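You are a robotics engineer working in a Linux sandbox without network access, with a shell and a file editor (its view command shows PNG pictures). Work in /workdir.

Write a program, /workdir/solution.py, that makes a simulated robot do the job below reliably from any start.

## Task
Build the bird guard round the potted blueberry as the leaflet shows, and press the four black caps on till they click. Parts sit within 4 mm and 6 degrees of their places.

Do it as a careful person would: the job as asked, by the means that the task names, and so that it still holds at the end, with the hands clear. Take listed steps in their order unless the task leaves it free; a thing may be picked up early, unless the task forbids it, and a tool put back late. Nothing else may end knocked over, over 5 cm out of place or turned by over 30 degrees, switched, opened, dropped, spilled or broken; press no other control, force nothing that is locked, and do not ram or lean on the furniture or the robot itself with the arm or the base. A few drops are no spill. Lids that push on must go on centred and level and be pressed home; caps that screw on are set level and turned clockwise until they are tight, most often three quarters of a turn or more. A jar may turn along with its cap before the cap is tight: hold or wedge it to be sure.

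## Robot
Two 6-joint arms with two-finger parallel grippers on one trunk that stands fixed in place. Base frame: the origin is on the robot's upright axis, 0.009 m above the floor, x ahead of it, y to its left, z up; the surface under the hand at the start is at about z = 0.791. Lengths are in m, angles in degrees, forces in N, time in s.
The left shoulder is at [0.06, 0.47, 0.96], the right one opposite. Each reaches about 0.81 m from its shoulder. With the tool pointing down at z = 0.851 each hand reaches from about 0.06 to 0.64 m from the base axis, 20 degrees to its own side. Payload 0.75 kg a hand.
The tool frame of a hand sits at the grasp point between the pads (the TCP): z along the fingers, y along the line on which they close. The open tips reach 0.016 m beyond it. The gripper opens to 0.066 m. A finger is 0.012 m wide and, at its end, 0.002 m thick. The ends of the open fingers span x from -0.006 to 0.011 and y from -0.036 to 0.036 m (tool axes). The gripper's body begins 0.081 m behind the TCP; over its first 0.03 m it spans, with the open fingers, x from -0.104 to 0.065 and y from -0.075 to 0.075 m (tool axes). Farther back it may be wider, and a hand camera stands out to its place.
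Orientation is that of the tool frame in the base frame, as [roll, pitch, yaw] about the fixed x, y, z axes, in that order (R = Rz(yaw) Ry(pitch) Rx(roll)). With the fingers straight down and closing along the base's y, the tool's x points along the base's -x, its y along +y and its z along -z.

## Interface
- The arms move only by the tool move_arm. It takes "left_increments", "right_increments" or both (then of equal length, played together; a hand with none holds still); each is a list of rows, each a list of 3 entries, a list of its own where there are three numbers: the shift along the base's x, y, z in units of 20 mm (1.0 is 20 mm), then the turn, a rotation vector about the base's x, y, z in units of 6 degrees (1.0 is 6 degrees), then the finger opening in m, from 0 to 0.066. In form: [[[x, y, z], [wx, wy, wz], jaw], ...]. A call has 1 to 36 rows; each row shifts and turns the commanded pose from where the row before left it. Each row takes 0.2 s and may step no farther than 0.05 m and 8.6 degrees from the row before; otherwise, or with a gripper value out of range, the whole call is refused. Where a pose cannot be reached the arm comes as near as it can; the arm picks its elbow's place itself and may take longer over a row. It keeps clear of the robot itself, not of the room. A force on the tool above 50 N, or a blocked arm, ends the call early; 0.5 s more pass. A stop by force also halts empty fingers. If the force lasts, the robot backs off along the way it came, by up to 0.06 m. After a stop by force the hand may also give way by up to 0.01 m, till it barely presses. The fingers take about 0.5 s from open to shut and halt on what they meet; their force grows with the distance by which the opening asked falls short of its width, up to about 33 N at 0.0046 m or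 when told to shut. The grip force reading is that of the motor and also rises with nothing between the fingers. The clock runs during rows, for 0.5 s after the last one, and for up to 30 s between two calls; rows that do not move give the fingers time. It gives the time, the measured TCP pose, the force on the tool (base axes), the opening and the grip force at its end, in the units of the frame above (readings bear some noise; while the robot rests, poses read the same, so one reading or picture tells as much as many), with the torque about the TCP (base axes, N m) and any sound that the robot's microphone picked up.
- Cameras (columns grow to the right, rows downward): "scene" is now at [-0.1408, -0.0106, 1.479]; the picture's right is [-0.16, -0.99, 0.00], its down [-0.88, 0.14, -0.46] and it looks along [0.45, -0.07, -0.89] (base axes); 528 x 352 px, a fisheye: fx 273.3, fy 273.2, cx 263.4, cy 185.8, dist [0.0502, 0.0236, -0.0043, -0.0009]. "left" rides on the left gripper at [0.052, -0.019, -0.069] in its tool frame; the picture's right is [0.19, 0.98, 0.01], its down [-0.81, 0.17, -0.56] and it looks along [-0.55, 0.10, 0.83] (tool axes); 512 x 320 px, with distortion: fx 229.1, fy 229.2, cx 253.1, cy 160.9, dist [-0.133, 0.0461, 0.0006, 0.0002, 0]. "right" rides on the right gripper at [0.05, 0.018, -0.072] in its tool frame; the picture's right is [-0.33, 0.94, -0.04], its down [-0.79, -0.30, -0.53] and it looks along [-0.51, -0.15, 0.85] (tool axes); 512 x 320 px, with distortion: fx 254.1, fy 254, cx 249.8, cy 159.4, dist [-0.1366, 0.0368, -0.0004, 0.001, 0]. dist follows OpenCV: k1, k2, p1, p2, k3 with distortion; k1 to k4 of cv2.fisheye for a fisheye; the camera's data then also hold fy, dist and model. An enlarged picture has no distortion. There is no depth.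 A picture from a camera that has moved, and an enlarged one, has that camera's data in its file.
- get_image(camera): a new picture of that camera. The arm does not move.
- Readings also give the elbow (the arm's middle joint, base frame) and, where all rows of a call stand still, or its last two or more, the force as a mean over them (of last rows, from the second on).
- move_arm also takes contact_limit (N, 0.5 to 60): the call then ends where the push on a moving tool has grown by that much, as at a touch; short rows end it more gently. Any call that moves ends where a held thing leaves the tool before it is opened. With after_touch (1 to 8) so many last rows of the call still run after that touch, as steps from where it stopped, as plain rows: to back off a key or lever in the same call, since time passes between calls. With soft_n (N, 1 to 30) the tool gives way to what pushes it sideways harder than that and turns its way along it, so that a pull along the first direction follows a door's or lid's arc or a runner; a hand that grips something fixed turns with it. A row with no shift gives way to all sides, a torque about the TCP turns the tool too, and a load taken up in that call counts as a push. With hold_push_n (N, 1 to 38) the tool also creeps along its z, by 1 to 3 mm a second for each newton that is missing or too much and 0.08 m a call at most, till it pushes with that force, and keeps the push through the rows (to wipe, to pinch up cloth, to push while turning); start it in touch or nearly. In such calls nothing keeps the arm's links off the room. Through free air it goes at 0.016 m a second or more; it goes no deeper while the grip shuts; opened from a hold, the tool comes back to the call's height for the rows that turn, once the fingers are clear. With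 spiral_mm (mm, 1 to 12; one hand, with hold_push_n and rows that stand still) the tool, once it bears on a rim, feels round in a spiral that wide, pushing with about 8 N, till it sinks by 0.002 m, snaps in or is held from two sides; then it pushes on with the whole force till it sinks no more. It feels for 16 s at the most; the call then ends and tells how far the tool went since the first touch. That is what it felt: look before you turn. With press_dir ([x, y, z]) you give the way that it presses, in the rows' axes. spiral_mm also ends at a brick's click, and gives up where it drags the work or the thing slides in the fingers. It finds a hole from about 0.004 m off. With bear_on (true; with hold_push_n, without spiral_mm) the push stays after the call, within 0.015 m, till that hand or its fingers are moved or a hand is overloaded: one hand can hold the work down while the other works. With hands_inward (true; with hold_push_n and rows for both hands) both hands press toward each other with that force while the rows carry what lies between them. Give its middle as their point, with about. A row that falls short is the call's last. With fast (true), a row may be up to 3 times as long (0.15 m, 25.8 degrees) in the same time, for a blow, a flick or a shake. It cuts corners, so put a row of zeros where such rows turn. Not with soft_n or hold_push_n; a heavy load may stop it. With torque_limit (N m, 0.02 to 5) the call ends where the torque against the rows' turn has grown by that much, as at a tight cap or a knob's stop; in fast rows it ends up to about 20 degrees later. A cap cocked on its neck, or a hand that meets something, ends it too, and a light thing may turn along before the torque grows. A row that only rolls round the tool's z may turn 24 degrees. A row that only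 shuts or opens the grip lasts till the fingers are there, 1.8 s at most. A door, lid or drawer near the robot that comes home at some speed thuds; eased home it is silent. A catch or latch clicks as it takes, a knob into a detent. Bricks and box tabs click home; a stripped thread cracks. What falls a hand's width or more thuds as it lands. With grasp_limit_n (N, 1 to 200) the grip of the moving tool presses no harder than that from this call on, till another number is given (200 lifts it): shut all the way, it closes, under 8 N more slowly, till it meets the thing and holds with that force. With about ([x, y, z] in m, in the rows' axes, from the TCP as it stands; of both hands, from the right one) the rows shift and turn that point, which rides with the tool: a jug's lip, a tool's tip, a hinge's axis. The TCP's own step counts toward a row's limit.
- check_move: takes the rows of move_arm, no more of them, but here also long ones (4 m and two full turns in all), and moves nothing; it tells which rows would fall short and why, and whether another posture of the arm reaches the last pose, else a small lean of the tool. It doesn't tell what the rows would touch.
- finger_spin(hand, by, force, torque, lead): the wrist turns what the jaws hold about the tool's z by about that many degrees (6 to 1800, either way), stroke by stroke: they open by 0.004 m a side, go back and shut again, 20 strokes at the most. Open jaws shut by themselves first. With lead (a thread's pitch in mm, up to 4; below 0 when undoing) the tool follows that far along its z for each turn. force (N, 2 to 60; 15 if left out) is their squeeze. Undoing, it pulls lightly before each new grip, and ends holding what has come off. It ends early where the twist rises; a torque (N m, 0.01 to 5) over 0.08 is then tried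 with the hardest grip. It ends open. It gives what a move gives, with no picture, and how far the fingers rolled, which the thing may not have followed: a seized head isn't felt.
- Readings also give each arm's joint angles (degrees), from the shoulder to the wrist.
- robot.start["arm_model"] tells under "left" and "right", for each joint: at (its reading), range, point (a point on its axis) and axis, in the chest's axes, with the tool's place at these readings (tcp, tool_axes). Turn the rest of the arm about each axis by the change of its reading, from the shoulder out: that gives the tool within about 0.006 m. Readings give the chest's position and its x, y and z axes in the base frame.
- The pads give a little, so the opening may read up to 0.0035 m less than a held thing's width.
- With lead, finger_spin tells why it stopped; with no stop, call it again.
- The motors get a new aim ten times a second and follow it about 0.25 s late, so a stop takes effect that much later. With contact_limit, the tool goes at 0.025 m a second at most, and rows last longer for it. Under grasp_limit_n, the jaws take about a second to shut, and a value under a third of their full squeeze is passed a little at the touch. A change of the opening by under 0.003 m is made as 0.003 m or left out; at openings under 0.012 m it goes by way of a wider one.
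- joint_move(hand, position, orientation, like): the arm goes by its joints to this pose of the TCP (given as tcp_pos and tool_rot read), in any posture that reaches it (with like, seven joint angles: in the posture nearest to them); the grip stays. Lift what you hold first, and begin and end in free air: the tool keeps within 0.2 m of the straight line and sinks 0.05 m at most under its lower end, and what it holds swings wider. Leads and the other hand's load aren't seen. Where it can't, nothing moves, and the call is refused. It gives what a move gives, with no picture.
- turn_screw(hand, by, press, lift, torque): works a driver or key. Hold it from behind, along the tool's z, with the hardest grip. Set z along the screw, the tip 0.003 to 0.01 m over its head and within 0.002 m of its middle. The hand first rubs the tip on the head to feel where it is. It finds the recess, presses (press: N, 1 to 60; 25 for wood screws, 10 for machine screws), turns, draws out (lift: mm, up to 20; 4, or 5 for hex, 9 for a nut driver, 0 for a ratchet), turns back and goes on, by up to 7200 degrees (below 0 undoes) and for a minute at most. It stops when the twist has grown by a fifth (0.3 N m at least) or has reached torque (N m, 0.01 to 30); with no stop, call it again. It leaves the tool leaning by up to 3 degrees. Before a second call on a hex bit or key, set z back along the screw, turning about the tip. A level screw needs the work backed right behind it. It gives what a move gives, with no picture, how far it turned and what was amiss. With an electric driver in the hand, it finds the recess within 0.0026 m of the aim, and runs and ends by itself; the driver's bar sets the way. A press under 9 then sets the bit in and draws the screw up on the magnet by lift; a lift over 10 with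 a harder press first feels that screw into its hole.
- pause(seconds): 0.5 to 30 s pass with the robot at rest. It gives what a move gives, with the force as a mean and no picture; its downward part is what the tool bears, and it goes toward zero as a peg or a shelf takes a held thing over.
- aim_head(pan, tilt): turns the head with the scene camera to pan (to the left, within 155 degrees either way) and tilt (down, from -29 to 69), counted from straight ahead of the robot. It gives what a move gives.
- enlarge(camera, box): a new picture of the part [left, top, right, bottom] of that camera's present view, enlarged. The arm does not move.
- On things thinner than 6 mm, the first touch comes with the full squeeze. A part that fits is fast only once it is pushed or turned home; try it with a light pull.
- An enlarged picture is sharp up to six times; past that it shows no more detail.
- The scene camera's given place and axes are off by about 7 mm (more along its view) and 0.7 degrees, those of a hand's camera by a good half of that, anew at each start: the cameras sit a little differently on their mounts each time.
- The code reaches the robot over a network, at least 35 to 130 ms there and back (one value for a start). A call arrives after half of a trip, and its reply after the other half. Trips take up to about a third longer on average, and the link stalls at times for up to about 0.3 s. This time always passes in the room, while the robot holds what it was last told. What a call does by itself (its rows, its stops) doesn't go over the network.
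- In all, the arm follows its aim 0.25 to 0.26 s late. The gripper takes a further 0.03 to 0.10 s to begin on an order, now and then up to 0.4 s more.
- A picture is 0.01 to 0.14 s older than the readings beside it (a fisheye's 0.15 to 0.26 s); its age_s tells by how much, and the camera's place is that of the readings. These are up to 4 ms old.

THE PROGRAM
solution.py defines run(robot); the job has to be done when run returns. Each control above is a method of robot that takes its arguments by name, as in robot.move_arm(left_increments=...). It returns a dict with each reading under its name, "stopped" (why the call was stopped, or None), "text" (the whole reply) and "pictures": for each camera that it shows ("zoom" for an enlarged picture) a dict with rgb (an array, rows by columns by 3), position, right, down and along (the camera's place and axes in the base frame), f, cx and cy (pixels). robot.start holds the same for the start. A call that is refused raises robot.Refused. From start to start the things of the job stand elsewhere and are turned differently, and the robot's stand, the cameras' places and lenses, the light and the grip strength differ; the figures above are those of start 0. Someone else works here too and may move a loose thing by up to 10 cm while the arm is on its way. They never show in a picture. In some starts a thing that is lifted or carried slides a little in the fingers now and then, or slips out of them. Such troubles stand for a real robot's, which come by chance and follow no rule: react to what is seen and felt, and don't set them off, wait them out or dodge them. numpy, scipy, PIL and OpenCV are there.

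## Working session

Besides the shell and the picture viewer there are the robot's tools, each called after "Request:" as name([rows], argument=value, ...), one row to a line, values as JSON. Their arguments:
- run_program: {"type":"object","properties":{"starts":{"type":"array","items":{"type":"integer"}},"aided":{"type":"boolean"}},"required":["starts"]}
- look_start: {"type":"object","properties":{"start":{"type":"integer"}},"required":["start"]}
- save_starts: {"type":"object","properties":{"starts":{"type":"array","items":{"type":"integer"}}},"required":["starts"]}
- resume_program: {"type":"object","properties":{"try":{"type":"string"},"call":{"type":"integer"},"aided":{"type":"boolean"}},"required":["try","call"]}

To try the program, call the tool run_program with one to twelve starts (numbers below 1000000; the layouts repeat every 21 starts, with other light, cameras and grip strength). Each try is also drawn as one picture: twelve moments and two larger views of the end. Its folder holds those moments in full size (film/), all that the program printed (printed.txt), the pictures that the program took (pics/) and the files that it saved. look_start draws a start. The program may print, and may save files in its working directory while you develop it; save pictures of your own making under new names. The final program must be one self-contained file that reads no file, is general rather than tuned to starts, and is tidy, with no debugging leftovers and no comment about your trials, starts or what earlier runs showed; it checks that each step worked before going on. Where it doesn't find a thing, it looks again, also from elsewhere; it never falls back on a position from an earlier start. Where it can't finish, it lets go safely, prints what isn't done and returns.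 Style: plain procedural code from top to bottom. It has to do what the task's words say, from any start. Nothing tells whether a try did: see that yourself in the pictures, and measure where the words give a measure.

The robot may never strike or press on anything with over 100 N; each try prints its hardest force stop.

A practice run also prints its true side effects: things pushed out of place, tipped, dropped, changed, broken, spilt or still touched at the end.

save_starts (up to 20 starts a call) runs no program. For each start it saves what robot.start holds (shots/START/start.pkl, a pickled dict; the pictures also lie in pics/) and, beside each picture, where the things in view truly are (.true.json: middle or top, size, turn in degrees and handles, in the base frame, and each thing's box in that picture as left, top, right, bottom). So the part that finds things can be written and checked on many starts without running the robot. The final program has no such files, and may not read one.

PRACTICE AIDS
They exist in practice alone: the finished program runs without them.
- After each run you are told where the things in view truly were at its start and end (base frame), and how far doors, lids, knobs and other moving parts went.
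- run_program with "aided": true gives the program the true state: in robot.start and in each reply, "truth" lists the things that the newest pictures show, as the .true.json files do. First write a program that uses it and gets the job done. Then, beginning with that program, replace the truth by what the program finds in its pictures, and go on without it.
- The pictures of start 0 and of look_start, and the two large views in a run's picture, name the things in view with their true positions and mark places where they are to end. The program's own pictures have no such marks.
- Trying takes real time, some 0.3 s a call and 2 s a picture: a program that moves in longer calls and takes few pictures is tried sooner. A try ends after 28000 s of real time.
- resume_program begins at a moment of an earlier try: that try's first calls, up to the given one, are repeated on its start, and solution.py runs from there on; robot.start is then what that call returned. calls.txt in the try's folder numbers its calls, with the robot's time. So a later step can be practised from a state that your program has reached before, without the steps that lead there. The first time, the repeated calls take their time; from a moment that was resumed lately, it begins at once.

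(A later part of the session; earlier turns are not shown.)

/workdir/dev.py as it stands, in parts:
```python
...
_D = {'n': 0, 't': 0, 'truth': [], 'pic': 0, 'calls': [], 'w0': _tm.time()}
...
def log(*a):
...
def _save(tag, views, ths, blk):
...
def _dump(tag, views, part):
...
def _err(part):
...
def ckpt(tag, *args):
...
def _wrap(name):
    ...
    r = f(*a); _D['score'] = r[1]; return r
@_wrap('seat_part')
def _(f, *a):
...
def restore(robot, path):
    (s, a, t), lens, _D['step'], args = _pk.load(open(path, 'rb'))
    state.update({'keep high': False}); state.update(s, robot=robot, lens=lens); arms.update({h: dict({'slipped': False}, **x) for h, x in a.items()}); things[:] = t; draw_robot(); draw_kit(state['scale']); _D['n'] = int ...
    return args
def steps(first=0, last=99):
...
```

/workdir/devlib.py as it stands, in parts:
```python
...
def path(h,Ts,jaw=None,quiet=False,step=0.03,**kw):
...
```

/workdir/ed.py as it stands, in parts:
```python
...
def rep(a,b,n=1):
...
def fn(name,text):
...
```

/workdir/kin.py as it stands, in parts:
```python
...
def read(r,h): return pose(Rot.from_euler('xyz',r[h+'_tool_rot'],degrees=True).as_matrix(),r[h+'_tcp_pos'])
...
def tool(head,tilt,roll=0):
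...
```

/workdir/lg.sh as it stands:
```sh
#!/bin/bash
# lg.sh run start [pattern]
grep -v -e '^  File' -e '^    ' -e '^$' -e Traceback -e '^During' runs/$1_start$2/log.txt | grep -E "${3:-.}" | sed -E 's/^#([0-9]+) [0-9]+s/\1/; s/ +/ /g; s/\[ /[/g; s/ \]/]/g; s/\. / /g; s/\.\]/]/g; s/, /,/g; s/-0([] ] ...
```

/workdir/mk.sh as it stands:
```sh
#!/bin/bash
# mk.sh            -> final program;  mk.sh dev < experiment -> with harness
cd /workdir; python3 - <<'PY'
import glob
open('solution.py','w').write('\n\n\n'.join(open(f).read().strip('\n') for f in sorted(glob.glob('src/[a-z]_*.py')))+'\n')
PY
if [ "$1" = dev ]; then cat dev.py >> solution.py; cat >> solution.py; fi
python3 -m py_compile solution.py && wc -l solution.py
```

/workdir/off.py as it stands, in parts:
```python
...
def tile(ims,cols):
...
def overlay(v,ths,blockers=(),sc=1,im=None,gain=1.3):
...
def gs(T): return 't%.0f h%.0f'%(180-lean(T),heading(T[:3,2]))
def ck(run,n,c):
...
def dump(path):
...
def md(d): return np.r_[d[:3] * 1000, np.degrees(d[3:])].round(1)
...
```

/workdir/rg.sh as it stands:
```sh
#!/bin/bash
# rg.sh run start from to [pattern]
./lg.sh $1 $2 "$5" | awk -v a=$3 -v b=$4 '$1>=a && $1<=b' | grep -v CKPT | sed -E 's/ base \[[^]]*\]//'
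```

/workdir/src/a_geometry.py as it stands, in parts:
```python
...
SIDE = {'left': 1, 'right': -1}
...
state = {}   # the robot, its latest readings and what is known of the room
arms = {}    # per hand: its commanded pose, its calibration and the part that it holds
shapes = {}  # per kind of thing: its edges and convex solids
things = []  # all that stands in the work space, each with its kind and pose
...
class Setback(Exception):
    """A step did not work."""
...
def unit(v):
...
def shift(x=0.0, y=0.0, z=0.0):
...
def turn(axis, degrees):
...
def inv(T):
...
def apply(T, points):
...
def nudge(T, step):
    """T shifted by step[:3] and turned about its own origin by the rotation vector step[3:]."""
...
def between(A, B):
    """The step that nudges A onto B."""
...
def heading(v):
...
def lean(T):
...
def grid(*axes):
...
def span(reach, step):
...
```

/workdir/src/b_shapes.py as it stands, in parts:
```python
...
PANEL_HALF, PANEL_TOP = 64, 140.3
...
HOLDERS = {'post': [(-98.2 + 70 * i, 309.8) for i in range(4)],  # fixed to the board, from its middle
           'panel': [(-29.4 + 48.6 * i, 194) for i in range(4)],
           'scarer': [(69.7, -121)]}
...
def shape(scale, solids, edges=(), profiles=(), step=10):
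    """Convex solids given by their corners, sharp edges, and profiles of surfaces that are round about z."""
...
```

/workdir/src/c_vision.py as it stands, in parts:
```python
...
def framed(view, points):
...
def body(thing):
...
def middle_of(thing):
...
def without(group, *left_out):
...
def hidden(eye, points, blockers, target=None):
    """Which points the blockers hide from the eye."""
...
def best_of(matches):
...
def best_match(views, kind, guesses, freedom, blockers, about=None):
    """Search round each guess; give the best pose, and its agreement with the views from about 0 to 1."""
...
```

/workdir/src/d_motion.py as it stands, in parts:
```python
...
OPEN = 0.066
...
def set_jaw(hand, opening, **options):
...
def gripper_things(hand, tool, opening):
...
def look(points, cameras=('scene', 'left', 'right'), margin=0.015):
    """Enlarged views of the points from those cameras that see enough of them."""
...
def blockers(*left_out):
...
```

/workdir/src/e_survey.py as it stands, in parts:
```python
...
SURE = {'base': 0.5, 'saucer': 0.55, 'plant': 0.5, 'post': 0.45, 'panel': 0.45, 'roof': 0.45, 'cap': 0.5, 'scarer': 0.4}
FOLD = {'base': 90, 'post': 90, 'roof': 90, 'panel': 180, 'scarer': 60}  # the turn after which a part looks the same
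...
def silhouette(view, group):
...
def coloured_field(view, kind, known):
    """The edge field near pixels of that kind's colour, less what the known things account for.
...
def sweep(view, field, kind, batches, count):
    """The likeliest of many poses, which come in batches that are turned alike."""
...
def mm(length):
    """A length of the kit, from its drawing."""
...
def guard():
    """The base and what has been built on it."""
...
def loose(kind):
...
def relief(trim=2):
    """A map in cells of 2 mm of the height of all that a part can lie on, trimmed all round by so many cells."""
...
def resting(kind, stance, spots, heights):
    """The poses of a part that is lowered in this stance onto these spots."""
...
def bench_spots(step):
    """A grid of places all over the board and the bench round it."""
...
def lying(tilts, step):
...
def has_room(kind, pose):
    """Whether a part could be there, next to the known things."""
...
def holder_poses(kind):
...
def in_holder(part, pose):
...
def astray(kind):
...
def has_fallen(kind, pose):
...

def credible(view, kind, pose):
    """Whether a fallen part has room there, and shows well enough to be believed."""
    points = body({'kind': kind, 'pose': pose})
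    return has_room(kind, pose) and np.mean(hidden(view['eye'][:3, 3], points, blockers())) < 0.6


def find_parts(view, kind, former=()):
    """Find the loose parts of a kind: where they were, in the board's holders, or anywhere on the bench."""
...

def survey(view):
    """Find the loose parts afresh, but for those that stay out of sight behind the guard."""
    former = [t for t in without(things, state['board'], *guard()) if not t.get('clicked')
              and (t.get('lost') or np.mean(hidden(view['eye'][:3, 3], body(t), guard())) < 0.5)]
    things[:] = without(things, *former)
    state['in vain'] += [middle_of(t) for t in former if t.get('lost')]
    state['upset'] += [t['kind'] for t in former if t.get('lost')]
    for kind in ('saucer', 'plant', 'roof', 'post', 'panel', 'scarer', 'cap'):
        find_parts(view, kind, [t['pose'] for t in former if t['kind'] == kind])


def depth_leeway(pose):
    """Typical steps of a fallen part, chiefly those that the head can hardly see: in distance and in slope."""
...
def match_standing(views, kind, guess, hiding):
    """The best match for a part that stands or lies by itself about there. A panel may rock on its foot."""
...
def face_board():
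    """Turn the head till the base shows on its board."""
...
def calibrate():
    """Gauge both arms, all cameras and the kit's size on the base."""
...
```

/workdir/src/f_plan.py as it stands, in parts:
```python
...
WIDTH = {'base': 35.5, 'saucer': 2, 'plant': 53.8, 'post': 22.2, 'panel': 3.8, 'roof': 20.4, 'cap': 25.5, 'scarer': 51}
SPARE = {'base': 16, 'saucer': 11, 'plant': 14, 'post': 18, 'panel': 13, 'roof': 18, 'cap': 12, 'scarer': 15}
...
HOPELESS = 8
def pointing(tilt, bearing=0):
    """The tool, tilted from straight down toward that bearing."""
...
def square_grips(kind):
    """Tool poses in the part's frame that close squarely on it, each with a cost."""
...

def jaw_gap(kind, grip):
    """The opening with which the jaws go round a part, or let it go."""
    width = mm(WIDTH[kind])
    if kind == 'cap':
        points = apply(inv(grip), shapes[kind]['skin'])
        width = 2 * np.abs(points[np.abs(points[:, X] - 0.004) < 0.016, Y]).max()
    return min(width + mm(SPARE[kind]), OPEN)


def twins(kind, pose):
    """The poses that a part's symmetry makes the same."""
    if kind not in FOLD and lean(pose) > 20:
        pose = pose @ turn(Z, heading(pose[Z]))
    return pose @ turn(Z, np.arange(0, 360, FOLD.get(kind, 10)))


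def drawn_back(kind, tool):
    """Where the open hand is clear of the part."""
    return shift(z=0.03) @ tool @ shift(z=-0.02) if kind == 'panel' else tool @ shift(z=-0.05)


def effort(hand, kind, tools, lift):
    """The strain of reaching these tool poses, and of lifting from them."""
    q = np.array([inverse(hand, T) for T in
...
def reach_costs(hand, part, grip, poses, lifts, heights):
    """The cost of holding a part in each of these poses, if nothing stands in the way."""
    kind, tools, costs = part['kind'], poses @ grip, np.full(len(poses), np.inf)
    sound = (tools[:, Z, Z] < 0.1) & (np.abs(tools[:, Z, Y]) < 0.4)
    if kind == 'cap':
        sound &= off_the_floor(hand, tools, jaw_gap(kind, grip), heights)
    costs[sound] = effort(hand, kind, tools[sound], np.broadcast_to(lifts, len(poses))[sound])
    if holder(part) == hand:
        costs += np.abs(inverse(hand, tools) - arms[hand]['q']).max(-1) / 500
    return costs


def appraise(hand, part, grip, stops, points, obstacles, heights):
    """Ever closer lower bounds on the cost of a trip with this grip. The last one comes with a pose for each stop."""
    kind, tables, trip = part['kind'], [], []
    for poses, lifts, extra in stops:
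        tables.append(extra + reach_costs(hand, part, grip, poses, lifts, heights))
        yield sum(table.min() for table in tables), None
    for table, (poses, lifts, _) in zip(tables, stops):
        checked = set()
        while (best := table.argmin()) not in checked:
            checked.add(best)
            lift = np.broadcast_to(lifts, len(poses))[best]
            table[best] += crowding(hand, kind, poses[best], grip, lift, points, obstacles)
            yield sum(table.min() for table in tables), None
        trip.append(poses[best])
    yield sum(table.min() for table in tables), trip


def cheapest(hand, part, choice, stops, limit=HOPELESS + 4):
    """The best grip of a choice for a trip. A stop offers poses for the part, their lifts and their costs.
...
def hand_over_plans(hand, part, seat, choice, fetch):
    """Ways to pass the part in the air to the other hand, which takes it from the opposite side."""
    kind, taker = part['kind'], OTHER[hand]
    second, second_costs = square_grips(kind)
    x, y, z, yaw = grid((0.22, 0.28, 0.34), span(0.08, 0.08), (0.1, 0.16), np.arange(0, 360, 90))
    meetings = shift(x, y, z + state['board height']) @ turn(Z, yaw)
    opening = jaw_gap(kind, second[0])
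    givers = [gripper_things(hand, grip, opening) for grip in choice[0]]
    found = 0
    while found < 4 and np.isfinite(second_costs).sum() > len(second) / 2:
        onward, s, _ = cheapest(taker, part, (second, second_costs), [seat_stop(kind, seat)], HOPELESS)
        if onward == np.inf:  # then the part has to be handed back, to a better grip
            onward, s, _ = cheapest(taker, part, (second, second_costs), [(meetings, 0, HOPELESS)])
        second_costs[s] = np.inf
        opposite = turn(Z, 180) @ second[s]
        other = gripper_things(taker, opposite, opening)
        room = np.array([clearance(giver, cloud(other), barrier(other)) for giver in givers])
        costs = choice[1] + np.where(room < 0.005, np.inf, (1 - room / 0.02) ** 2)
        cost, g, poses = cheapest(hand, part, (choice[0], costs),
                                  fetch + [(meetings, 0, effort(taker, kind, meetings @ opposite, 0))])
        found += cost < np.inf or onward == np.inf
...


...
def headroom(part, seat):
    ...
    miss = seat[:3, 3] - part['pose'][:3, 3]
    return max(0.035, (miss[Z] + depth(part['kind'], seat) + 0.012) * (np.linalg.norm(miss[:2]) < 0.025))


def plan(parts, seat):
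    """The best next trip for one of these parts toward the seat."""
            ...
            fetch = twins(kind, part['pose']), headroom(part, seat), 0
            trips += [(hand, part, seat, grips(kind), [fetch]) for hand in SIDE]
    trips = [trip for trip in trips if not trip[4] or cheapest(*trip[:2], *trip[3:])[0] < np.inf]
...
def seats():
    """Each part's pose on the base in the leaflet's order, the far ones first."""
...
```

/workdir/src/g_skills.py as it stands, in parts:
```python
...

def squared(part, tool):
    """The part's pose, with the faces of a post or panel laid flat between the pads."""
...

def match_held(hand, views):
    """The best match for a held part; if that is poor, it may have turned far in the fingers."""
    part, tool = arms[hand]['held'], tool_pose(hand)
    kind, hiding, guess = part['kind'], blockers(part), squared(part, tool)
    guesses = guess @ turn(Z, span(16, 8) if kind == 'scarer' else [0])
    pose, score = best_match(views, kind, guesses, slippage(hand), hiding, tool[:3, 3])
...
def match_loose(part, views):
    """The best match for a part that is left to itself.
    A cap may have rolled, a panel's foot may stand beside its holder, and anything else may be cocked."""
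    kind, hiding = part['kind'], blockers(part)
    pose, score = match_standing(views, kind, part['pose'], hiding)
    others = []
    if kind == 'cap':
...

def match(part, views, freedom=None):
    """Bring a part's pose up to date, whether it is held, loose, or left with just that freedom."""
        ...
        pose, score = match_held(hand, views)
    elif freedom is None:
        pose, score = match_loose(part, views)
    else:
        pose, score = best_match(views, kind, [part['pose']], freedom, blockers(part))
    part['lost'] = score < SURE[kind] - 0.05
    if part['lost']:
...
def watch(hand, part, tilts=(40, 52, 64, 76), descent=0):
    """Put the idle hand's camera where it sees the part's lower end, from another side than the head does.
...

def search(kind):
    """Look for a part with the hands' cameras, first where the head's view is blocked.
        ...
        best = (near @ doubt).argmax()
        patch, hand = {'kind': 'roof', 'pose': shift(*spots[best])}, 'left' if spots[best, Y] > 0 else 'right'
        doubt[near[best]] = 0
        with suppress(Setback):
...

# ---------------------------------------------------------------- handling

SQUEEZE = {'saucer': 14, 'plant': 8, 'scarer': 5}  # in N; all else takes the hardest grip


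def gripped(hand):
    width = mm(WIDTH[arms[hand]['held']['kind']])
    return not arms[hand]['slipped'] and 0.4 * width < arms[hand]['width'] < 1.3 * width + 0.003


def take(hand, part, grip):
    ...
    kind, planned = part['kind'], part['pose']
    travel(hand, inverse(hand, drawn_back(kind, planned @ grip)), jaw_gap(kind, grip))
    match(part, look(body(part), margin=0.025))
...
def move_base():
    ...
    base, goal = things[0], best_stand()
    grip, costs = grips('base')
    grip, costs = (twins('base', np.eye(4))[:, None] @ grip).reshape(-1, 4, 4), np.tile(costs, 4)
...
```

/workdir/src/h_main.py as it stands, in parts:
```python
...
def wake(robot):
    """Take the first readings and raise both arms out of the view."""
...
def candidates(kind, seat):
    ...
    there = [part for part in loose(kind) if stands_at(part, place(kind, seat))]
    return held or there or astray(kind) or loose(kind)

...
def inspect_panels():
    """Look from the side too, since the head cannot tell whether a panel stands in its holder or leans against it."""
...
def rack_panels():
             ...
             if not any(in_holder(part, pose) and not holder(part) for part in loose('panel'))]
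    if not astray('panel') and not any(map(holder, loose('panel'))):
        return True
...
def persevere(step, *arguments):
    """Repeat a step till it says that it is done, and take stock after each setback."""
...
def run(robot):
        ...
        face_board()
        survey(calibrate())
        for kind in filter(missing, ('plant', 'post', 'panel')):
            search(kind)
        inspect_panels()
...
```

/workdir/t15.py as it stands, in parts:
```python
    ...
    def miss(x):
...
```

```bash
cd /workdir && cat > e.py <<'EOF'
from ed import *
fn('credible','''
def credible(view, kind, pose):
    """Whether a fallen part has room there, and is neither mostly hidden nor seen edge on."""
    eye, points = view['eye'][:3, 3], body({'kind': kind, 'pose': pose})
    edge_on = kind == 'panel' and abs(unit(pose[:3, 3] - eye) @ pose[:3, X]) < 0.25
    return has_room(kind, pose) and np.mean(hidden(eye, points, blockers())) < 0.6 and not edge_on
''')
# grips
fn('grips','''
def grips(part):
    """The square grips and, at a higher cost, askew ones for a panel or cap that is hard to get at."""
    kind = part['kind']
    square, costs = square_grips(kind)
    if kind == 'panel' and has_fallen(kind, part['pose']):
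        skew, tilt, offset = grid(span(45, 15), (0, 25, 50), span(36, 36))
        askew = shift(0, mm(offset), mm(PANEL_TOP - 7)) @ turn(Y, skew) @ pointing(tilt, 90) @ shift(-0.002, 0, -0.009)
        extra = abs(skew) / 30
    elif kind == 'panel':
        askew, extra = np.concatenate([square @ turn(X, angle) for angle in (-6, 6)]), np.tile(costs, 2)
    elif kind == 'cap':
        skew, tilt = grid(span(90, 15), np.arange(-175, 180, 7))
        height = mm(np.where(abs(skew) > 30, 15.5, 21))
        askew, extra = shift(z=height) @ turn(X, skew) @ pointing(tilt) @ shift(-0.004, 0, -0.012), abs(skew) / 60
    else:
        return square, costs
    return np.concatenate([square, askew]), np.r_[costs, extra + 2.5]


def squared(kind, grip):
    """The grip, once the faces of a post or panel have come to lie flat between the pads."""
    if kind not in ('post', 'panel'):
        return grip
    M = inv(grip)
    normal = M[:3, X if kind == 'panel' else np.abs(M[Y, :2]).argmax()]
    swing = unit(np.cross(normal, [0, normal[Y], 0])) * np.arccos(min(abs(normal[Y]), 1))
    M = shift(z=0.009) @ nudge(np.eye(4), [0, 0, 0, *swing]) @ shift(z=-0.009) @ M
    return inv(shift(y=-M[Y, 3]) @ M)


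def breadth(kind, grip):
    """How wide a part is between the jaws."""
    if kind == 'cap':
        points = apply(inv(grip), shapes[kind]['skin'])
        return 2 * np.abs(points[np.abs(points[:, X] - 0.004) < 0.016, Y]).max(initial=mm(12))
    return mm(WIDTH[kind]) + 0.016 * abs(grip[X, Z]) * (kind == 'panel')
''')
fn('jaw_gap','''
def jaw_gap(kind, grip):
    """The opening with which the jaws go round a part, or let it go."""
    return min(breadth(kind, grip) + mm(SPARE[kind]), OPEN)
''')
fn('twins','''
def twins(kind, pose):
    """The poses that a part's symmetry makes the same. Either end of a panel that lies flat may pass for its top."""
    if kind not in FOLD and lean(pose) > 20:
        pose = pose @ turn(Z, heading(pose[Z]))
    poses = pose @ turn(Z, np.arange(0, 360, FOLD.get(kind, 10)))
    return np.concatenate([poses, poses @ turned_over(kind, 180)]) if kind == 'panel' and lean(pose) > 75 else poses
''')
rep('''def twins(''','''def turned_over(kind, angle):
    middle = shapes[kind]['middle']
    return shift(*middle) @ turn(X, angle) @ shift(*-middle)


def twins(''')
fn('drawn_back','''
def drawn_back(kind, tool):
    """Where the open hand is clear of the part."""
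    if kind == 'panel':
        return tool @ shift(0.03 * tool[..., Z, X], 0, 0.03 * tool[..., Z, Z] - 0.02)
    return tool @ shift(z=-0.05)
''')
rep("""    sound = (tools[:, Z, Z] < 0.1) & (np.abs(tools[:, Z, Y]) < 0.4)
    if kind == 'cap':
""","""    fallen = has_fallen(kind, part['pose'])
    sound = (tools[:, Z, Z] < 0.1) & (np.abs(tools[:, Z, Y]) < (0.95 if fallen else 0.4))
    if kind == 'cap' or fallen:
""")
rep("""    for poses, lifts, extra in stops:
        tables.append(extra + reach_costs(hand, part, grip, poses, lifts, heights))
""","""    grips_at_stops = [grip] + [squared(kind, grip)] * (len(stops) - 1)
    for (poses, lifts, extra), grip in zip(stops, grips_at_stops):
        tables.append(extra + reach_costs(hand, part, grip, poses, lifts, heights))
""")
rep("    for table, (poses, lifts, _) in zip(tables, stops):","    for table, (poses, lifts, _), grip in zip(tables, stops, grips_at_stops):")
rep("givers = [gripper_things(hand, grip, opening) for grip in choice[0]]","givers = [gripper_things(hand, squared(kind, grip), opening) for grip in choice[0]]")
rep("""    return max(0.035, (miss[Z]""","""    if has_fallen(part['kind'], part['pose']) and part['kind'] == 'panel':
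        return 0.1
    return max(0.035, (miss[Z]""")
rep("trips += [(hand, part, seat, grips(kind), [fetch]) for hand in SIDE]","trips += [(hand, part, seat, grips(part), [fetch]) for hand in SIDE]")
rep("    grip, costs = grips('base')","    grip, costs = square_grips('base')")
rep('''def plan(parts''','''def within_grasp(part):
    fetch = twins(part['kind'], part['pose']), 0.035, 0
    return any(cheapest(hand, part, grips(part), [fetch])[0] < HOPELESS for hand in SIDE)


def plan(parts''')
import re
s=open('src/g_skills.py').read();i=s.index('def squared');j=s.index('def match_held');open('src/g_skills.py','w').write(s[:i]+s[j:])
rep("""    kind, hiding, guess = part['kind'], blockers(part), squared(part, tool)
""","""    kind, hiding = part['kind'], blockers(part)
    guess = tool @ inv(squared(kind, arms[hand]['grip']))
""")
rep('''def match(part, views''','''def match_fallen(part, views):
    """The best match for a fallen post or panel, which may be propped up at any slope and lie another way round."""
    kind, hiding = part['kind'], blockers(part)
    pose, _ = best_match(views, kind, [part['pose']] * 8, 1.6 * depth_leeway(part['pose']), hiding)
    slid = pose @ shift(z=span(0.024, 0.008))
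    pose, score = best_match(views, kind, slid, 0.6 * depth_leeway(pose), hiding)
    guesses = slid @ turned_over(kind, 180 if kind == 'post' else 90)
    other, better = best_match(views, kind, guesses, 0.6 * depth_leeway(pose), hiding)
    return (other, better) if better > score + 0.01 else (pose, score)


def match(part, views''')
rep("""    elif freedom is None:
        pose, score = match_loose(part, views)
    else:
        pose, score = best_match(views, kind, [part['pose']], freedom, blockers(part))
""","""    elif freedom is not None:
        pose, score = best_match(views, kind, [part['pose']], freedom, blockers(part))
    elif has_fallen(kind, part['pose']):
        pose, score = match_fallen(part, views)
    else:
        pose, score = match_loose(part, views)
""")
rep('''

# ---------------------------------------------------------------- handling
''','''

def examine_fallen():
    """Look at fallen posts and panels from a second side too, and forget those that do not show there."""
    for part in [t for t in things if has_fallen(t['kind'], t['pose'])]:
        state['keep high'] = True
        with suppress(Setback):
            watch(nearer_hand(middle_of(part)), part, (16, 28, 40, 52))
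        state['keep high'] = False
        things[:] = without(things, part)
        pose, score = match_fallen(part, look(body(part), margin=0.035))
        if score > SURE[part['kind']] + 0.1 and has_room(part['kind'], pose):
            things.append(dict(part, pose=pose))
        else:
            state['in vain'].append(middle_of(part))


# ---------------------------------------------------------------- handling
''')
rep("""        patch, hand = {'kind': 'roof', 'pose': shift(*spots[best])}, 'left' if spots[best, Y] > 0 else 'right'
""","""        patch, hand = {'kind': 'roof', 'pose': shift(*spots[best])}, nearer_hand(spots[best])
""")
rep('''def search(kind):''','''def nearer_hand(point):
    return 'left' if point[Y] > 0 else 'right'


def search(kind):''')
fn('gripped','''
def gripped(hand):
    arm, kind = arms[hand], arms[hand]['held']['kind']
    return not arm['slipped'] and 0.4 * mm(WIDTH[kind]) < arm['width'] < 1.3 * breadth(kind, arm['grip']) + 0.004
''')
rep("    return held or there or astray(kind) or loose(kind)","    return held or there or list(filter(within_grasp, astray(kind))) or loose(kind)")
rep("    if not astray('panel') and not any(map(holder, loose('panel'))):","    if not any(map(holder, loose('panel'))) and not any(map(within_grasp, astray('panel'))):")
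rep("""        survey(view)
""","""        survey(view)
        examine_fallen()
""")
rep("""        survey(calibrate())
""","""        survey(calibrate())
        examine_fallen()
""")
rep("""@_wrap('seat_part')""","""@_wrap('match_fallen')
def _(f, part, views):
    _dump('fallen', views, part); r = f(part, views); _D['score'] = r[1]; p = dict(part, pose=r[0])
    log('fallen', part['kind'], ''.join(v['camera'][0] for v in views), '%.2f' % r[1], md(between(part['pose'], r[0])), _err(p)); _save('fallen', views, [p], blockers(part)); return r
@_wrap('seat_part')""")
rep("state.update({'keep high': False}); state.update(s, robot","state.update({'keep high': False, 'upset': []}); state.update(s, robot")
EOF
python3 e.py; grep -n -A8 "^def shift\|^def unit" src/a_geometry.py
(python3 t81.py panel 021/41/317 021/41/394 > o1.txt 2>&1 &  python3 t81.py panel  021/34/381 027/113/422 > o2.txt 2>&1; wait); cat o1.txt o2.txt | sed 's/array//g; s/np.float64//g'
```

```text
34:def unit(v):
35-    return v / (np.linalg.norm(v, axis=-1, keepdims=True) + 1e-12)
36-
37-
38:def shift(x=0.0, y=0.0, z=0.0):
39-    T = np.zeros(np.broadcast(x, y, z).shape + (4, 4)) + np.eye(4)
40-    T[..., X, 3], T[..., Y, 3], T[..., Z, 3] = x, y, z
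41-    return T
42-
43-
44-def turn(axis, degrees):
45-    a = np.radians(degrees)
46-    i, j = (axis + 1) % 3, (axis + 2) % 3
021/41/317 118s [([0.51, 0.034, 0.858], 40)] missing 0 [((0.64), ([573.,  32., 901.]), 4)]
021/41/394 128s [([0.508, 0.035, 0.858], 40)] missing 0 [((0.66), ([513.,  33., 861.]), 36)]
021/34/381 120s [([0.389, 0.305, 0.815], 90)] missing 0 [((0.81), ([381., 294., 830.]), 68)]
027/113/422 130s [([0.405, 0.19, 0.831], 100)] missing 0 [((0.79), ([411., 190., 827.]), 79)]
```

```bash
cd /workdir && cat > e.py <<'EOF'
from ed import *
rep("    return held or there or list(filter(within_grasp, astray(kind))) or loose(kind)","    return held or there or strays(kind) or loose(kind)")
rep("not any(map(within_grasp, astray('panel'))):","not strays('panel'):")
fn('within_grasp','''
def strays(kind):
    """The parts that are out of their holders, as far as a hand can get at them."""
    return [part for part in loose(kind)
            if kind in HOLDERS and not any(in_holder(part, pose) for pose in holder_poses(kind))
            and any(cheapest(hand, part, grips(part), [(twins(kind, part['pose']), 0.035, 0)])[2] for hand in SIDE)]
''')
fn('astray','')
EOF
python3 e.py; grep -n astray src/*.py dev.py; cat >> off.py <<'EOF'
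def astray(kind): return [part for part in loose(kind) if not any(in_holder(part, pose) for pose in holder_poses(kind))]
EOF
cat > drop.py <<'EOF'
_D['drops'] = {}
@_wrap('drive')
def _(f, hand, path, free=True):
    held = arms[hand]['held']
    if held and free and len(path) > 8 and held['kind'] in _D['drops'] and sum(t['kind'] == held['kind'] for t in guard()) >= _D['drops'][held['kind']][0] and _D.get('armed'):
        n = int(_D['drops'].pop(held['kind'])[1] * len(path))
        if n > 0: f(hand, path[:n])
        log('DROP', held['kind'], n, len(path), 1000 * middle_of(held))
        set_jaw(hand, mm(WIDTH[held['kind']]) + 0.012); state['robot'].pause(seconds=1.0); set_jaw(hand, 0)
        arms[hand]['slipped'] = True; ckpt('dropped')
        raise Setback('dropped')
    return f(hand, path, free)
def start_up(robot):
    wake(robot); face_board(); survey(calibrate()); examine_fallen()
    for kind in filter(missing, ('plant', 'post', 'panel')): search(kind)
    inspect_panels(); persevere(rack_panels); persevere(move_base)
EOF
(cat drop.py; cat <<'EOF'
def experiment(robot):
    r = np.random.default_rng(int(1e6 * abs(robot.start['left_tcp_pos'][0] * robot.start['right_tcp_pos'][2])))
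    _D['drops'] = {k: (r.integers(4), max(0, r.uniform(-0.2, 0.45))) for k in ('post', 'panel')}
    _D['patience'] = 7
    start_up(robot); _D['armed'] = True
    steps(2, 9); log('END', len(guard()))
EOF
) | ./mk.sh dev; python3 t74.py 2>&1 | tail -5 | cut -c1-200
```

```text
2436 solution.py
Traceback (most recent call last):
  File "/workdir/t74.py", line 3, in <module>
    if sys.argv[1]=='0':
       ~~~~~~~~^^^
IndexError: list index out of range
```

```bash
cd /workdir && grep CKPT runs/028_start116/log.txt | cut -c1-60 | sed -n 12,22p; cat > t83.py <<'EOF'
exec(open('off.py').read())
import re
c=[int(re.match(r'#(\d+)',l)[1]) for l in open('runs/028_start116/log.txt') if 'CKPT step 8' in l][0]
for tilt,yaw in eval(sys.argv[1]):
    ck('028',116,c);p=loose('panel')[0]
    spot=apply(state['board']['pose'],mm([[-70.,190,0]]))
    p['pose']=resting('panel',turn(Z,yaw)@turn(Y,tilt),spot,relief())[0];things[:]=without(things,*loose('panel')[1:])
    t0=time.time();s=len(strays('panel'));t1=time.time()
    try:
        r=plan([p],things[0]['pose']@seats()[8][1]);g=r['grip'];print(tilt,yaw,s,r['hand'],r['way'],'%.1f'%r['cost'],'skew %.0f'%np.degrees(np.arcsin(g[X,Z])),gs(r['poses'][0]@g),'gap %.0f'%(1000*jaw_gap('panel',g)),md(between(g,squared('panel',g))),'%.0f %.0fs'%(t1-t0,time.time()-t1),flush=True)
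    except Setback as e: print(tilt,yaw,s,e,'%.0fs'%(time.time()-t0),flush=True)
EOF
(python3 t83.py "[(40,0),(40,180),(60,0),(60,180),(78,0)]" > o1.txt 2>&1 & python3 t83.py "[(80,180),(80,90),(80,270),(90,0)]" > o2.txt 2>&1; wait); cat o1.txt o2.txt
```

```text
#232 372s CKPT seat_part wall 409 cpu 43
#254 392s CKPT step 5 ('post',) wall 447 cpu 45
#263 406s CKPT seat_part wall 462 cpu 46
#280 429s CKPT step 6 ('panel',) wall 502 cpu 48
#290 448s CKPT seat_part wall 524 cpu 50
#308 474s CKPT step 7 ('panel',) wall 569 cpu 53
#317 491s CKPT seat_part wall 588 cpu 54
#336 522s CKPT step 8 ('panel',) wall 641 cpu 57
#355 558s CKPT seat_part wall 688 cpu 64
#378 611s CKPT step 9 ('panel',) wall 759 cpu 67
#399 642s CKPT seat_part wall 799 cpu 71
40 0 1 left hand over 2.8 skew 0 t86 h-93 gap 17 [-0.  0.  0.  0. -0. -0.] 0 23s
40 180 1 left hand over 3.1 skew 0 t42 h-23 gap 17 [-0.  0.  0.  0. -0. -0.] 0 4s
60 0 1 left hand over 4.5 skew 0 t73 h-121 gap 17 [-0.  0.  0. -0.  0. -0.] 0 17s
60 180 1 left hand over 3.0 skew 0 t63 h-28 gap 17 [-0.  0. -0. -0. -0.  0.] 0 6s
78 0 1 left hand over 9.9 skew -27 t57 h-115 gap 25 [ -5.2  -0.    1.7   0.  -45.    0. ] 0 1s
80 180 1 left hand over 6.6 skew 27 t54 h-31 gap 25 [ 4.5 -0.   1.1 -0.  30.   0. ] 0 14s
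80 90 1 left hand over 8.9 skew -19 t66 h-33 gap 23 [ -3.7  -0.    0.8   0.  -30.    0. ] 0 1s
80 270 0 no hand can take the panel to its place 0s
90 0 1 left hand over 7.4 skew 40 t50 h-33 gap 28 [ 6.4  0.   2.4 -0.  45.   0. ] 0 15s
```

```bash
cd /workdir && python3 - <<'EOF'
from ed import *
rep("0.016 * abs(grip[X, Z]) * (kind == 'panel')","0.016 * np.hypot(grip[X, X], grip[X, Z]) * (kind == 'panel')")
EOF
cat > x_drop.py <<'EOF'
def experiment(robot):
    r = np.random.default_rng(int(1e6 * abs(robot.start['left_tcp_pos'][0] * robot.start['right_tcp_pos'][2])))
    _D['drops'] = {k: (r.integers(4), max(0, r.uniform(-0.2, 0.45))) for k in ('post', 'panel')}
    _D['patience'] = 7
    start_up(robot); _D['armed'] = True
    steps(2, 9); log('END', len(guard()))
EOF
cat drop.py x_drop.py | ./mk.sh dev
```

```text
2436 solution.py
```

Request:
run_program(starts=[119,120,121,122,123,124,125,126,127,128], aided=true)

```text
start 119: the simulator could not run this start; take another

start 120: the simulator could not run this start; take another

start 121: the simulator could not run this start; take another

start 122: the simulator could not run this start; take another

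start 123: the simulator could not run this start; take another

start 124: the simulator could not run this start; take another

start 125: the simulator could not run this start; take another

start 126: the simulator could not run this start; take another

start 127: the simulator could not run this start; take another

start 128: the simulator could not run this start; take another
```

```bash
cd /workdir; df -h /workdir /tmp | cat; du -sh runs; ls -d runs/029* runs/03* 2>/dev/null; ps aux --sort=-%cpu | head -4 | cut -c1-150
```

```text
Filesystem      Size  Used Avail Use% Mounted on
/dev/vda        252G   12G   70G  15% /
/dev/vda        252G   12G   70G  15% /
10G	runs
USER       PID %CPU %MEM    VSZ   RSS TTY      STAT START   TIME COMMAND
root         1  0.4  0.3  68172 14740 ?        S<Ll 04:52   3:59 /process_api --firecracker-init --addr 0.0.0.0:2024 --max-ws-buffer-size 32768 --bloc
root      6022  0.3  0.0      0     0 ?        I    09:59   1:47 [kdamond.0]
```

Request:
run_program(starts=[116,119], aided=true)

```text
start 116: the program ran to its end; ended at 1275 s after 421 calls; force stops 0; side effects: guard post on the floor; guard cap on the floor; picture: runs/030_start116/film.png
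truly, at the start (base frame, m): grooved post middle [0.611, 0.157, 0.918], turned 88.0 degrees; mesh panel middle [0.613, 0.036, 0.893], turned -92.0 degrees; grooved post middle [0.538, 0.16, 0.918], turned 88.0 degrees; mesh panel middle [0.56, 0.038, 0.893], turned -92.0 degrees; grooved post middle [0.465, 0.163, 0.918], turned 88.0 degrees; mesh panel middle [0.512, 0.04, 0.893], turned -92.0 degrees; grooved post middle [0.392, 0.166, 0.918], turned 88.0 degrees; mesh panel middle [0.461, 0.043, 0.893], turned -92.0 degrees; little saucer middle [0.372, -0.297, 0.829], turned -92.0 degrees; potted blueberry middle [0.366, -0.408, 0.898], turned -92.0 degrees; mesh roof middle [0.523, -0.415, 0.837], turned -92.0 degrees; bird scarer middle [0.315, -0.056, 0.846], turned 178.0 degrees; post cap middle [0.427, 0.047, 0.833], turned 142.0 degrees; post cap middle [0.287, -0.223, 0.82], turned 173.0 degrees; post cap middle [0.378, -0.063, 0.833], turned 150.0 degrees; post cap middle [0.303, 0.074, 0.824], turned 135.0 degrees
truly, at the end (base frame, m): grooved post middle [0.405, -0.236, 0.924], turned -98.0 degrees; mesh panel middle [0.613, 0.036, 0.893], turned -92.0 degrees; grooved post middle [0.549, -0.257, 0.924], turned -8.0 degrees; mesh panel middle [0.56, 0.038, 0.893], turned -92.0 degrees; grooved post middle [0.113, 0.348, 0.019], turned 86.0 degrees; mesh panel middle [0.512, 0.04, 0.893], turned -92.0 degrees; grooved post middle [0.571, -0.113, 0.924], turned 82.0 degrees; mesh panel middle [0.461, 0.043, 0.893], turned -92.0 degrees; little saucer middle [0.372, -0.297, 0.829], turned -92.0 degrees; potted blueberry middle [0.366, -0.408, 0.898], turned -92.0 degrees; mesh roof middle [0.523, -0.415, 0.837], turned -92.0 degrees; bird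 scarer middle [0.315, -0.056, 0.846], turned 178.0 degrees; post cap middle [0.427, 0.047, 0.833], turned 143.0 degrees; post cap middle [0.287, -0.223, 0.82], turned 173.0 degrees; post cap middle [0.378, -0.063, 0.833], turned 150.0 degrees; post cap middle [1.111, 0.133, 0.045], turned -79.0 degrees
Setback: dropped.
Setback: the post has slipped out of the left hand.
Setback: no hand can take the post to its place.
Setback: the post is not seen where it should be.
Setback: the post is not seen where it should be.
Setback: the post is not seen where it should be.
Setback: the post is not seen where it should be.
FAILED RuntimeError('too many')

start 119: the program ran to its end; ended at 792 s after 333 calls; force stops 0; side effects: none; picture: runs/030_start119/film.png
truly, at the start (base frame, m): grooved post middle [0.618, 0.21, 0.917], turned 90.0 degrees; mesh panel middle [0.62, 0.091, 0.893], turned -90.0 degrees; grooved post middle [0.546, 0.21, 0.917], turned 90.0 degrees; mesh panel middle [0.574, 0.091, 0.892], turned -90.0 degrees; grooved post middle [0.474, 0.211, 0.917], turned 90.0 degrees; mesh panel middle [0.525, 0.092, 0.892], turned -90.0 degrees; grooved post middle [0.402, 0.211, 0.917], turned 90.0 degrees; mesh panel middle [0.471, 0.092, 0.893], turned -90.0 degrees; little saucer middle [0.4, -0.246, 0.83], turned -90.0 degrees; potted blueberry middle [0.398, -0.355, 0.897], turned -90.0 degrees; mesh roof middle [0.553, -0.357, 0.837], turned -90.0 degrees; bird scarer middle [0.573, -0.232, 0.858], turned -90.0 degrees; post cap middle [0.384, 0.037, 0.833], turned 65.0 degrees; post cap middle [0.337, 0.066, 0.824], turned 155.0 degrees; post cap middle [0.386, 0.279, 0.821], turned 101.0 degrees; guard board middle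 [0.501, -0.107, 0.825], turned -90.0 degrees
truly, at the end (base frame, m): grooved post middle [0.696, 0.184, 0.838], turned 0.0 degrees; mesh panel middle [0.62, 0.091, 0.893], turned -90.0 degrees; grooved post middle [0.415, -0.143, 0.923], turned 66.0 degrees; mesh panel middle [0.575, 0.091, 0.892], turned -90.0 degrees; grooved post middle [0.547, -0.2, 0.923], turned -24.0 degrees; mesh panel middle [0.525, 0.092, 0.892], turned -90.0 degrees; grooved post middle [0.604, -0.069, 0.923], turned -23.0 degrees; mesh panel middle [0.471, 0.092, 0.893], turned -90.0 degrees; little saucer middle [0.4, -0.246, 0.83], turned -90.0 degrees; potted blueberry middle [0.398, -0.355, 0.897], turned -90.0 degrees; mesh roof middle [0.553, -0.357, 0.837], turned -90.0 degrees; bird scarer middle [0.573, -0.232, 0.858], turned -90.0 degrees; post cap middle [0.384, 0.037, 0.833], turned 65.0 degrees; post cap middle [0.68, 0.125, 0.82], turned 119.0 degrees; post cap middle [0.337, 0.066, 0.824], turned 155.0 degrees; post cap middle [0.386, 0.279, 0.821], turned 101.0 degrees
truly, parts that move: small spray bottle trigger turns from 0 (shut) to 20 (open) degrees: -0 at the start, -0 to -0 on the way, -0 at the end
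Setback: dropped.
Setback: no hand can take the post to its place.
Setback: no hand can take the post to its place.
Setback: no hand can take the post to its place.
Setback: no hand can take the post to its place.
Setback: no hand can take the post to its place.
Setback: no hand can take the post to its place.
FAILED RuntimeError('too many')
```

```bash
cd /workdir && for s in 116 119; do ./lg.sh 030 $s "DROP|fallen|SETB|survey|search" | cut -c1-170 | head -24; done; ls runs/030_start119/o/*fallen.jpg
```

```text
66 survey sa91 pl84 ro72 po87 po84 po78 po82 pa93 pa91 pa94 pa94 sc81 ca96 ca95 ca92 ca69
125 DROP post 3 23 [437.7 138.3 977.9]
128 SETBACK dropped ['advance','carry_on','hand_over','travel']
138 survey sa90 pl84 ro72 po79 po82 po53 pa92 pa90 pa94 pa94 sc80 ca96 ca93 ca68
141 fallen post sr 0.41 [25.5 -3.9 -24.1 -5.1 2 -2.1] err [106.3 -78.2 -106.3] lean 92.4/0
190 SETBACK the post has slipped out of the left hand ['advance','carry_on']
200 survey sa90 pl83 ro72 po83 po53 pa92 pa90 pa95 pa94 sc80 ca95 ca92 ca68
201 fallen post s 0.58 [2.9 -0.2 3.4 -1.3 -0.3 1.5] err [158.9 -159.5 -98.5] lean 90.0/0
240 SETBACK no hand can take the post to its place ['advance','carry_on','plan']
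248 survey sa90 pl84 ro69 po50 pa91 pa90 pa94 pa94 sc80 ca96 ca92 ca68
249 fallen post s 0.53 [0.2 -1.2 -1.1 1.2 1.6 -0.3] err [163.5 118.2 -89.9] lean 97.4/0
255 survey sa91 pl84 ro70 pa91 pa90 pa94 pa94 sc80 ca96 ca91 ca68
263 search right post []
265 search right post []
267 search right post []
269 search left post []
271 search right post [(array([286.8,-133.8,863.1]),np.float64(0.5369281554489993))]
274 fallen post sr 0.31 [-5.4 5.8 12.2 -5.8 4.4 -0.7] err [-121.1 109.6 -59.2] lean 83.3/0
274 SETBACK the post is not seen where it should be ['advance','carry_on','take','match']
282 survey sa90 pl83 ro69 pa91 pa90 pa94 pa94 sc80 ca95 ca93 ca71
288 survey sa90 pl84 ro70 pa91 pa90 pa94 pa93 sc80 ca96 ca92 ca68
296 search right post []
298 search right post []
300 search right post []
65 survey sa87 pl79 ro69 po80 po80 po80 po77 pa86 pa81 pa85 pa94 sc80 ca93 ca81 ca65
216 DROP post 6 28 [566.3 200.7 1060.4]
219 SETBACK dropped ['advance','carry_on','seat_part','travel']
229 survey sa87 pl78 ro68 po51 pa87 pa80 pa84 pa93 sc78 ca93 ca84 ca68
230 fallen post s 0.57 [0.6 -0.4 0.8 -0.6 -0.8 0.9] err [81.1 -124.3 -19] lean 90.4/103
230 SETBACK no hand can take the post to its place ['advance','carry_on','plan']
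236 survey sa87 pl79 ro69 po50 pa86 pa80 pa84 pa93 sc77 ca92 ca83 ca68 ca60
237 fallen post s 0.61 [2.8 -0.5 -4.8 3.3 1.8 1.6] err [47.5 -123.1 -1.6] lean 90.9/103
237 SETBACK no hand can take the post to its place ['advance','carry_on','plan']
243 survey sa87 pl79 ro69 pa87 pa80 pa84 pa93 sc77 ca92 ca84 ca71
249 survey sa87 pl78 ro69 po50 pa87 pa80 pa84 pa93 sc78 ca93 ca84 ca71 ca61
250 fallen post s 0.55 [1.9 0.2 1.8 -0.7 0.2 0.9] err [97.7 -124.2 -17.9] lean 89.5/103
250 SETBACK no hand can take the post to its place ['advance','carry_on','plan']
256 survey sa87 pl77 ro70 pa87 pa80 pa84 pa93 sc78 ca92 ca84 ca70 ca61
262 survey sa87 pl78 ro69 pa86 pa80 pa84 pa93 sc78 ca94 ca84 ca65
270 search left post [(array([532.8,133.2,857]),np.float64(0.5760240100678944))]
270 SETBACK no hand can take the post to its place ['advance','carry_on','plan']
277 survey sa87 pl77 ro69 pa87 pa79 pa83 pa93 sc77 ca93 ca84 ca71
283 survey sa87 pl79 ro69 pa87 pa80 pa84 pa93 sc77 ca93 ca84 ca69
291 search left post [(array([470.9,132.7,865.4]),np.float64(0.6147328096277573))]
291 SETBACK no hand can take the post to its place ['advance','carry_on','plan']
298 survey sa87 pl78 ro69 pa87 pa80 pa84 pa93 sc78 ca93 ca84 ca69 ca60
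304 survey sa88 pl77 ro69 pa87 pa79 pa83 pa93 sc77 ca93 ca84 ca69 ca60
312 search left post [(array([471 ,132.4,865.5]),np.float64(0.5424725341796874))]
runs/030_start119/o/0230_fallen.jpg
runs/030_start119/o/0237_fallen.jpg
runs/030_start119/o/0250_fallen.jpg
```

```bash
cd /workdir && ./rg.sh 030 116 175 192 | cut -c1-170; ls runs/030_start119/film | head -20 | tr '\n' ' '; python3 - <<'EOF'
import cv2,numpy as np
a=cv2.imread('runs/030_start119/o/0229_survey.jpg');print(a.shape)
cv2.imwrite('v/a.jpg',cv2.resize(a[:a.shape[0]*2//3,:a.shape[1]*2//3],None,fx=.9,fy=.9))
EOF
```

```text
181 match post slr 0.62 [-0.1 -0.2 0.4 -0.1 0 0.3] 
181 to seat [0 0.1 -0.5 0 0 -0.2] err [2 0.1 -1] lean 0.0/0
181 plan left hand over 2.1 grip [0 0 161.1] t45 [[37,34,66,-34,45,51],[50,15,66,31,65,-45]]
184 match post sl 0.70 [-0.9 -0.5 0.2 0 0 -0.2] err [0.6 -1.1 -0.5] lean 0.0/0
187 took left post True width 22.8 21.8 [1.4 -0.5 0 0 0 0]
190 match post sl 0.83 [-7.3 -3.4 -5.1 -0.6 3.2 -0.1] err [-3.8 -1.2 25.9] lean 3.4/1
190 plan left hand over 1.8 grip [-0.7 1.1 166.4] t48 [[68,15,67,19,54,-27]]
190 SETBACK the post has slipped out of the left hand ['advance','carry_on']
00_0s.png 01_24s.png 02_63s.png 03_92s.png 04_124s.png 05_179s.png 06_214s.png 07_268s.png 08_346s.png 09_474s.png 10_625s.png 11_792s.png (940, 1544, 3)
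```

View /workdir/v/a.jpg

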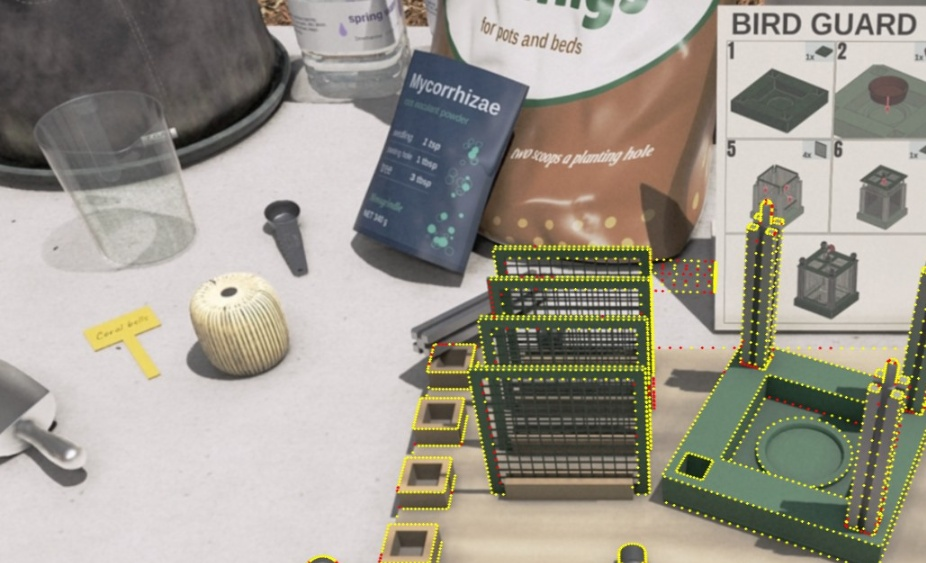

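```bash
cd /workdir && cat > t84.py <<'EOF'
exec(open('off.py').read())
ims=[]
for f in sys.argv[2:]:
    run,n,c=f.split('/')
    (v,),_,T=dump(glob.glob(f'runs/{run}_start{n}/o/{int(c):04d}_s*.pkl')[0]);state['in vain']=[]
    camera_pose=lambda c:v['eye']
    things[:]=without(things,*astray('post'))
    field=coloured_field(v,'post',without(things,state['board']))*(1-silhouette(v,[t for t in blockers() if t['kind']!='board']))[...,None]
    spots=bench_spots(0.004).reshape(-1,3);spots=spots[framed(v,spots)];A=[]
    for tilt in (78,90,102):
        G=sweep(v,field,'post',(resting('post',s,spots,relief()) for s in lying([tilt],4)),5)
        R=[match_standing([v],'post',g,blockers()) for g in G if has_room('post',g)];R=[r for r in R if credible(v,'post',r[0])];A+=R
        print(f,tilt,[(round(float(s),2),(1000*apply(p,shapes['post']['middle'])).round().astype(int).tolist(),round(float(lean(p)))) for (p,s) in R],flush=True)
    im=overlay(v,[{'kind':'post','pose':best_of(A)[0]}] if A else [],things);ims.append(cv2.resize(im,(750,int(750*im.shape[0]/im.shape[1]))))
cv2.imwrite(sys.argv[1],tile(ims,2))
EOF
ls runs/030_start119/o/*search.pkl | tr '\n' ' '; (python3 t84.py v/a.jpg 030/119/229 028/109/187 > o1.txt 2>&1 & python3 t84.py v/b.jpg 030/119/270 030/119/291 > o2.txt 2>&1; wait); cat o1.txt o2.txt; python3 -c "
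import cv2,numpy as np
cv2.imwrite('v/a.jpg',np.vstack([cv2.imread('v/a.jpg'),cv2.imread('v/b.jpg')]))"
```

```text
runs/030_start119/o/0270_search.pkl runs/030_start119/o/0291_search.pkl runs/030_start119/o/0312_search.pkl runs/030_start119/o/0333_search.pkl 030/119/229 78 [(0.26, [746, -25, 841], 81), (0.11, [728, -26, 840], 74), (0.12, [732, -27, 842], 77), (0.25, [751, -26, 842], 84), (0.35, [762, 275, 837], 63)]
030/119/229 90 [(0.37, [295, 91, 820], 88), (0.23, [667, -399, 834], 90), (0.32, [703, -412, 821], 87), (0.31, [687, -407, 821], 89), (0.59, [778, 60, 821], 89)]
030/119/229 102 [(0.44, [680, -127, 836], 100), (0.45, [677, -126, 835], 101), (0.45, [665, -126, 848], 100), (0.46, [687, -128, 837], 98), (0.43, [669, -126, 849], 100)]
028/109/187 78 [(0.35, [730, 122, 833], 78), (0.29, [741, 120, 832], 77), (0.34, [724, 122, 833], 78), (0.41, [716, 120, 832], 65), (0.43, [713, 120, 831], 62)]
028/109/187 90 [(0.42, [767, 126, 815], 104), (0.45, [774, 127, 814], 104), (0.67, [762, 211, 814], 87), (0.41, [756, 125, 814], 104), (0.67, [775, 212, 814], 87)]
028/109/187 102 [(0.41, [764, 126, 828], 106), (0.54, [672, 10, 827], 99), (0.43, [729, 122, 830], 119), (0.37, [772, 127, 828], 103), (0.4, [723, 121, 829], 118)]
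030/119/270 78 [(0.45, [671, 190, 867], 75), (0.2, [566, 187, 860], 81), (0.38, [668, 189, 866], 75), (0.38, [684, 192, 843], 75)]
030/119/270 90 [(0.6, [567, 135, 854], 89), (0.55, [588, 136, 855], 87), (0.57, [542, 135, 854], 89), (0.53, [482, 134, 855], 88)]
030/119/270 102 [(0.46, [555, 139, 850], 96), (0.44, [529, 135, 862], 99), (0.56, [570, 135, 863], 91), (0.57, [532, 133, 863], 94), (0.47, [499, 139, 850], 100)]
030/119/291 78 [(0.18, [568, 185, 861], 78), (0.43, [667, 186, 865], 75), (0.39, [684, 192, 843], 75)]
030/119/291 90 [(0.56, [537, 133, 854], 91), (0.58, [567, 135, 854], 89), (0.55, [530, 135, 857], 91), (0.49, [519, 138, 853], 90), (0.53, [484, 135, 855], 90)]
030/119/291 102 [(0.47, [527, 135, 866], 99), (0.57, [530, 133, 867], 92), (0.46, [556, 138, 850], 101), (0.53, [503, 136, 846], 92), (0.57, [543, 133, 847], 92)]
```

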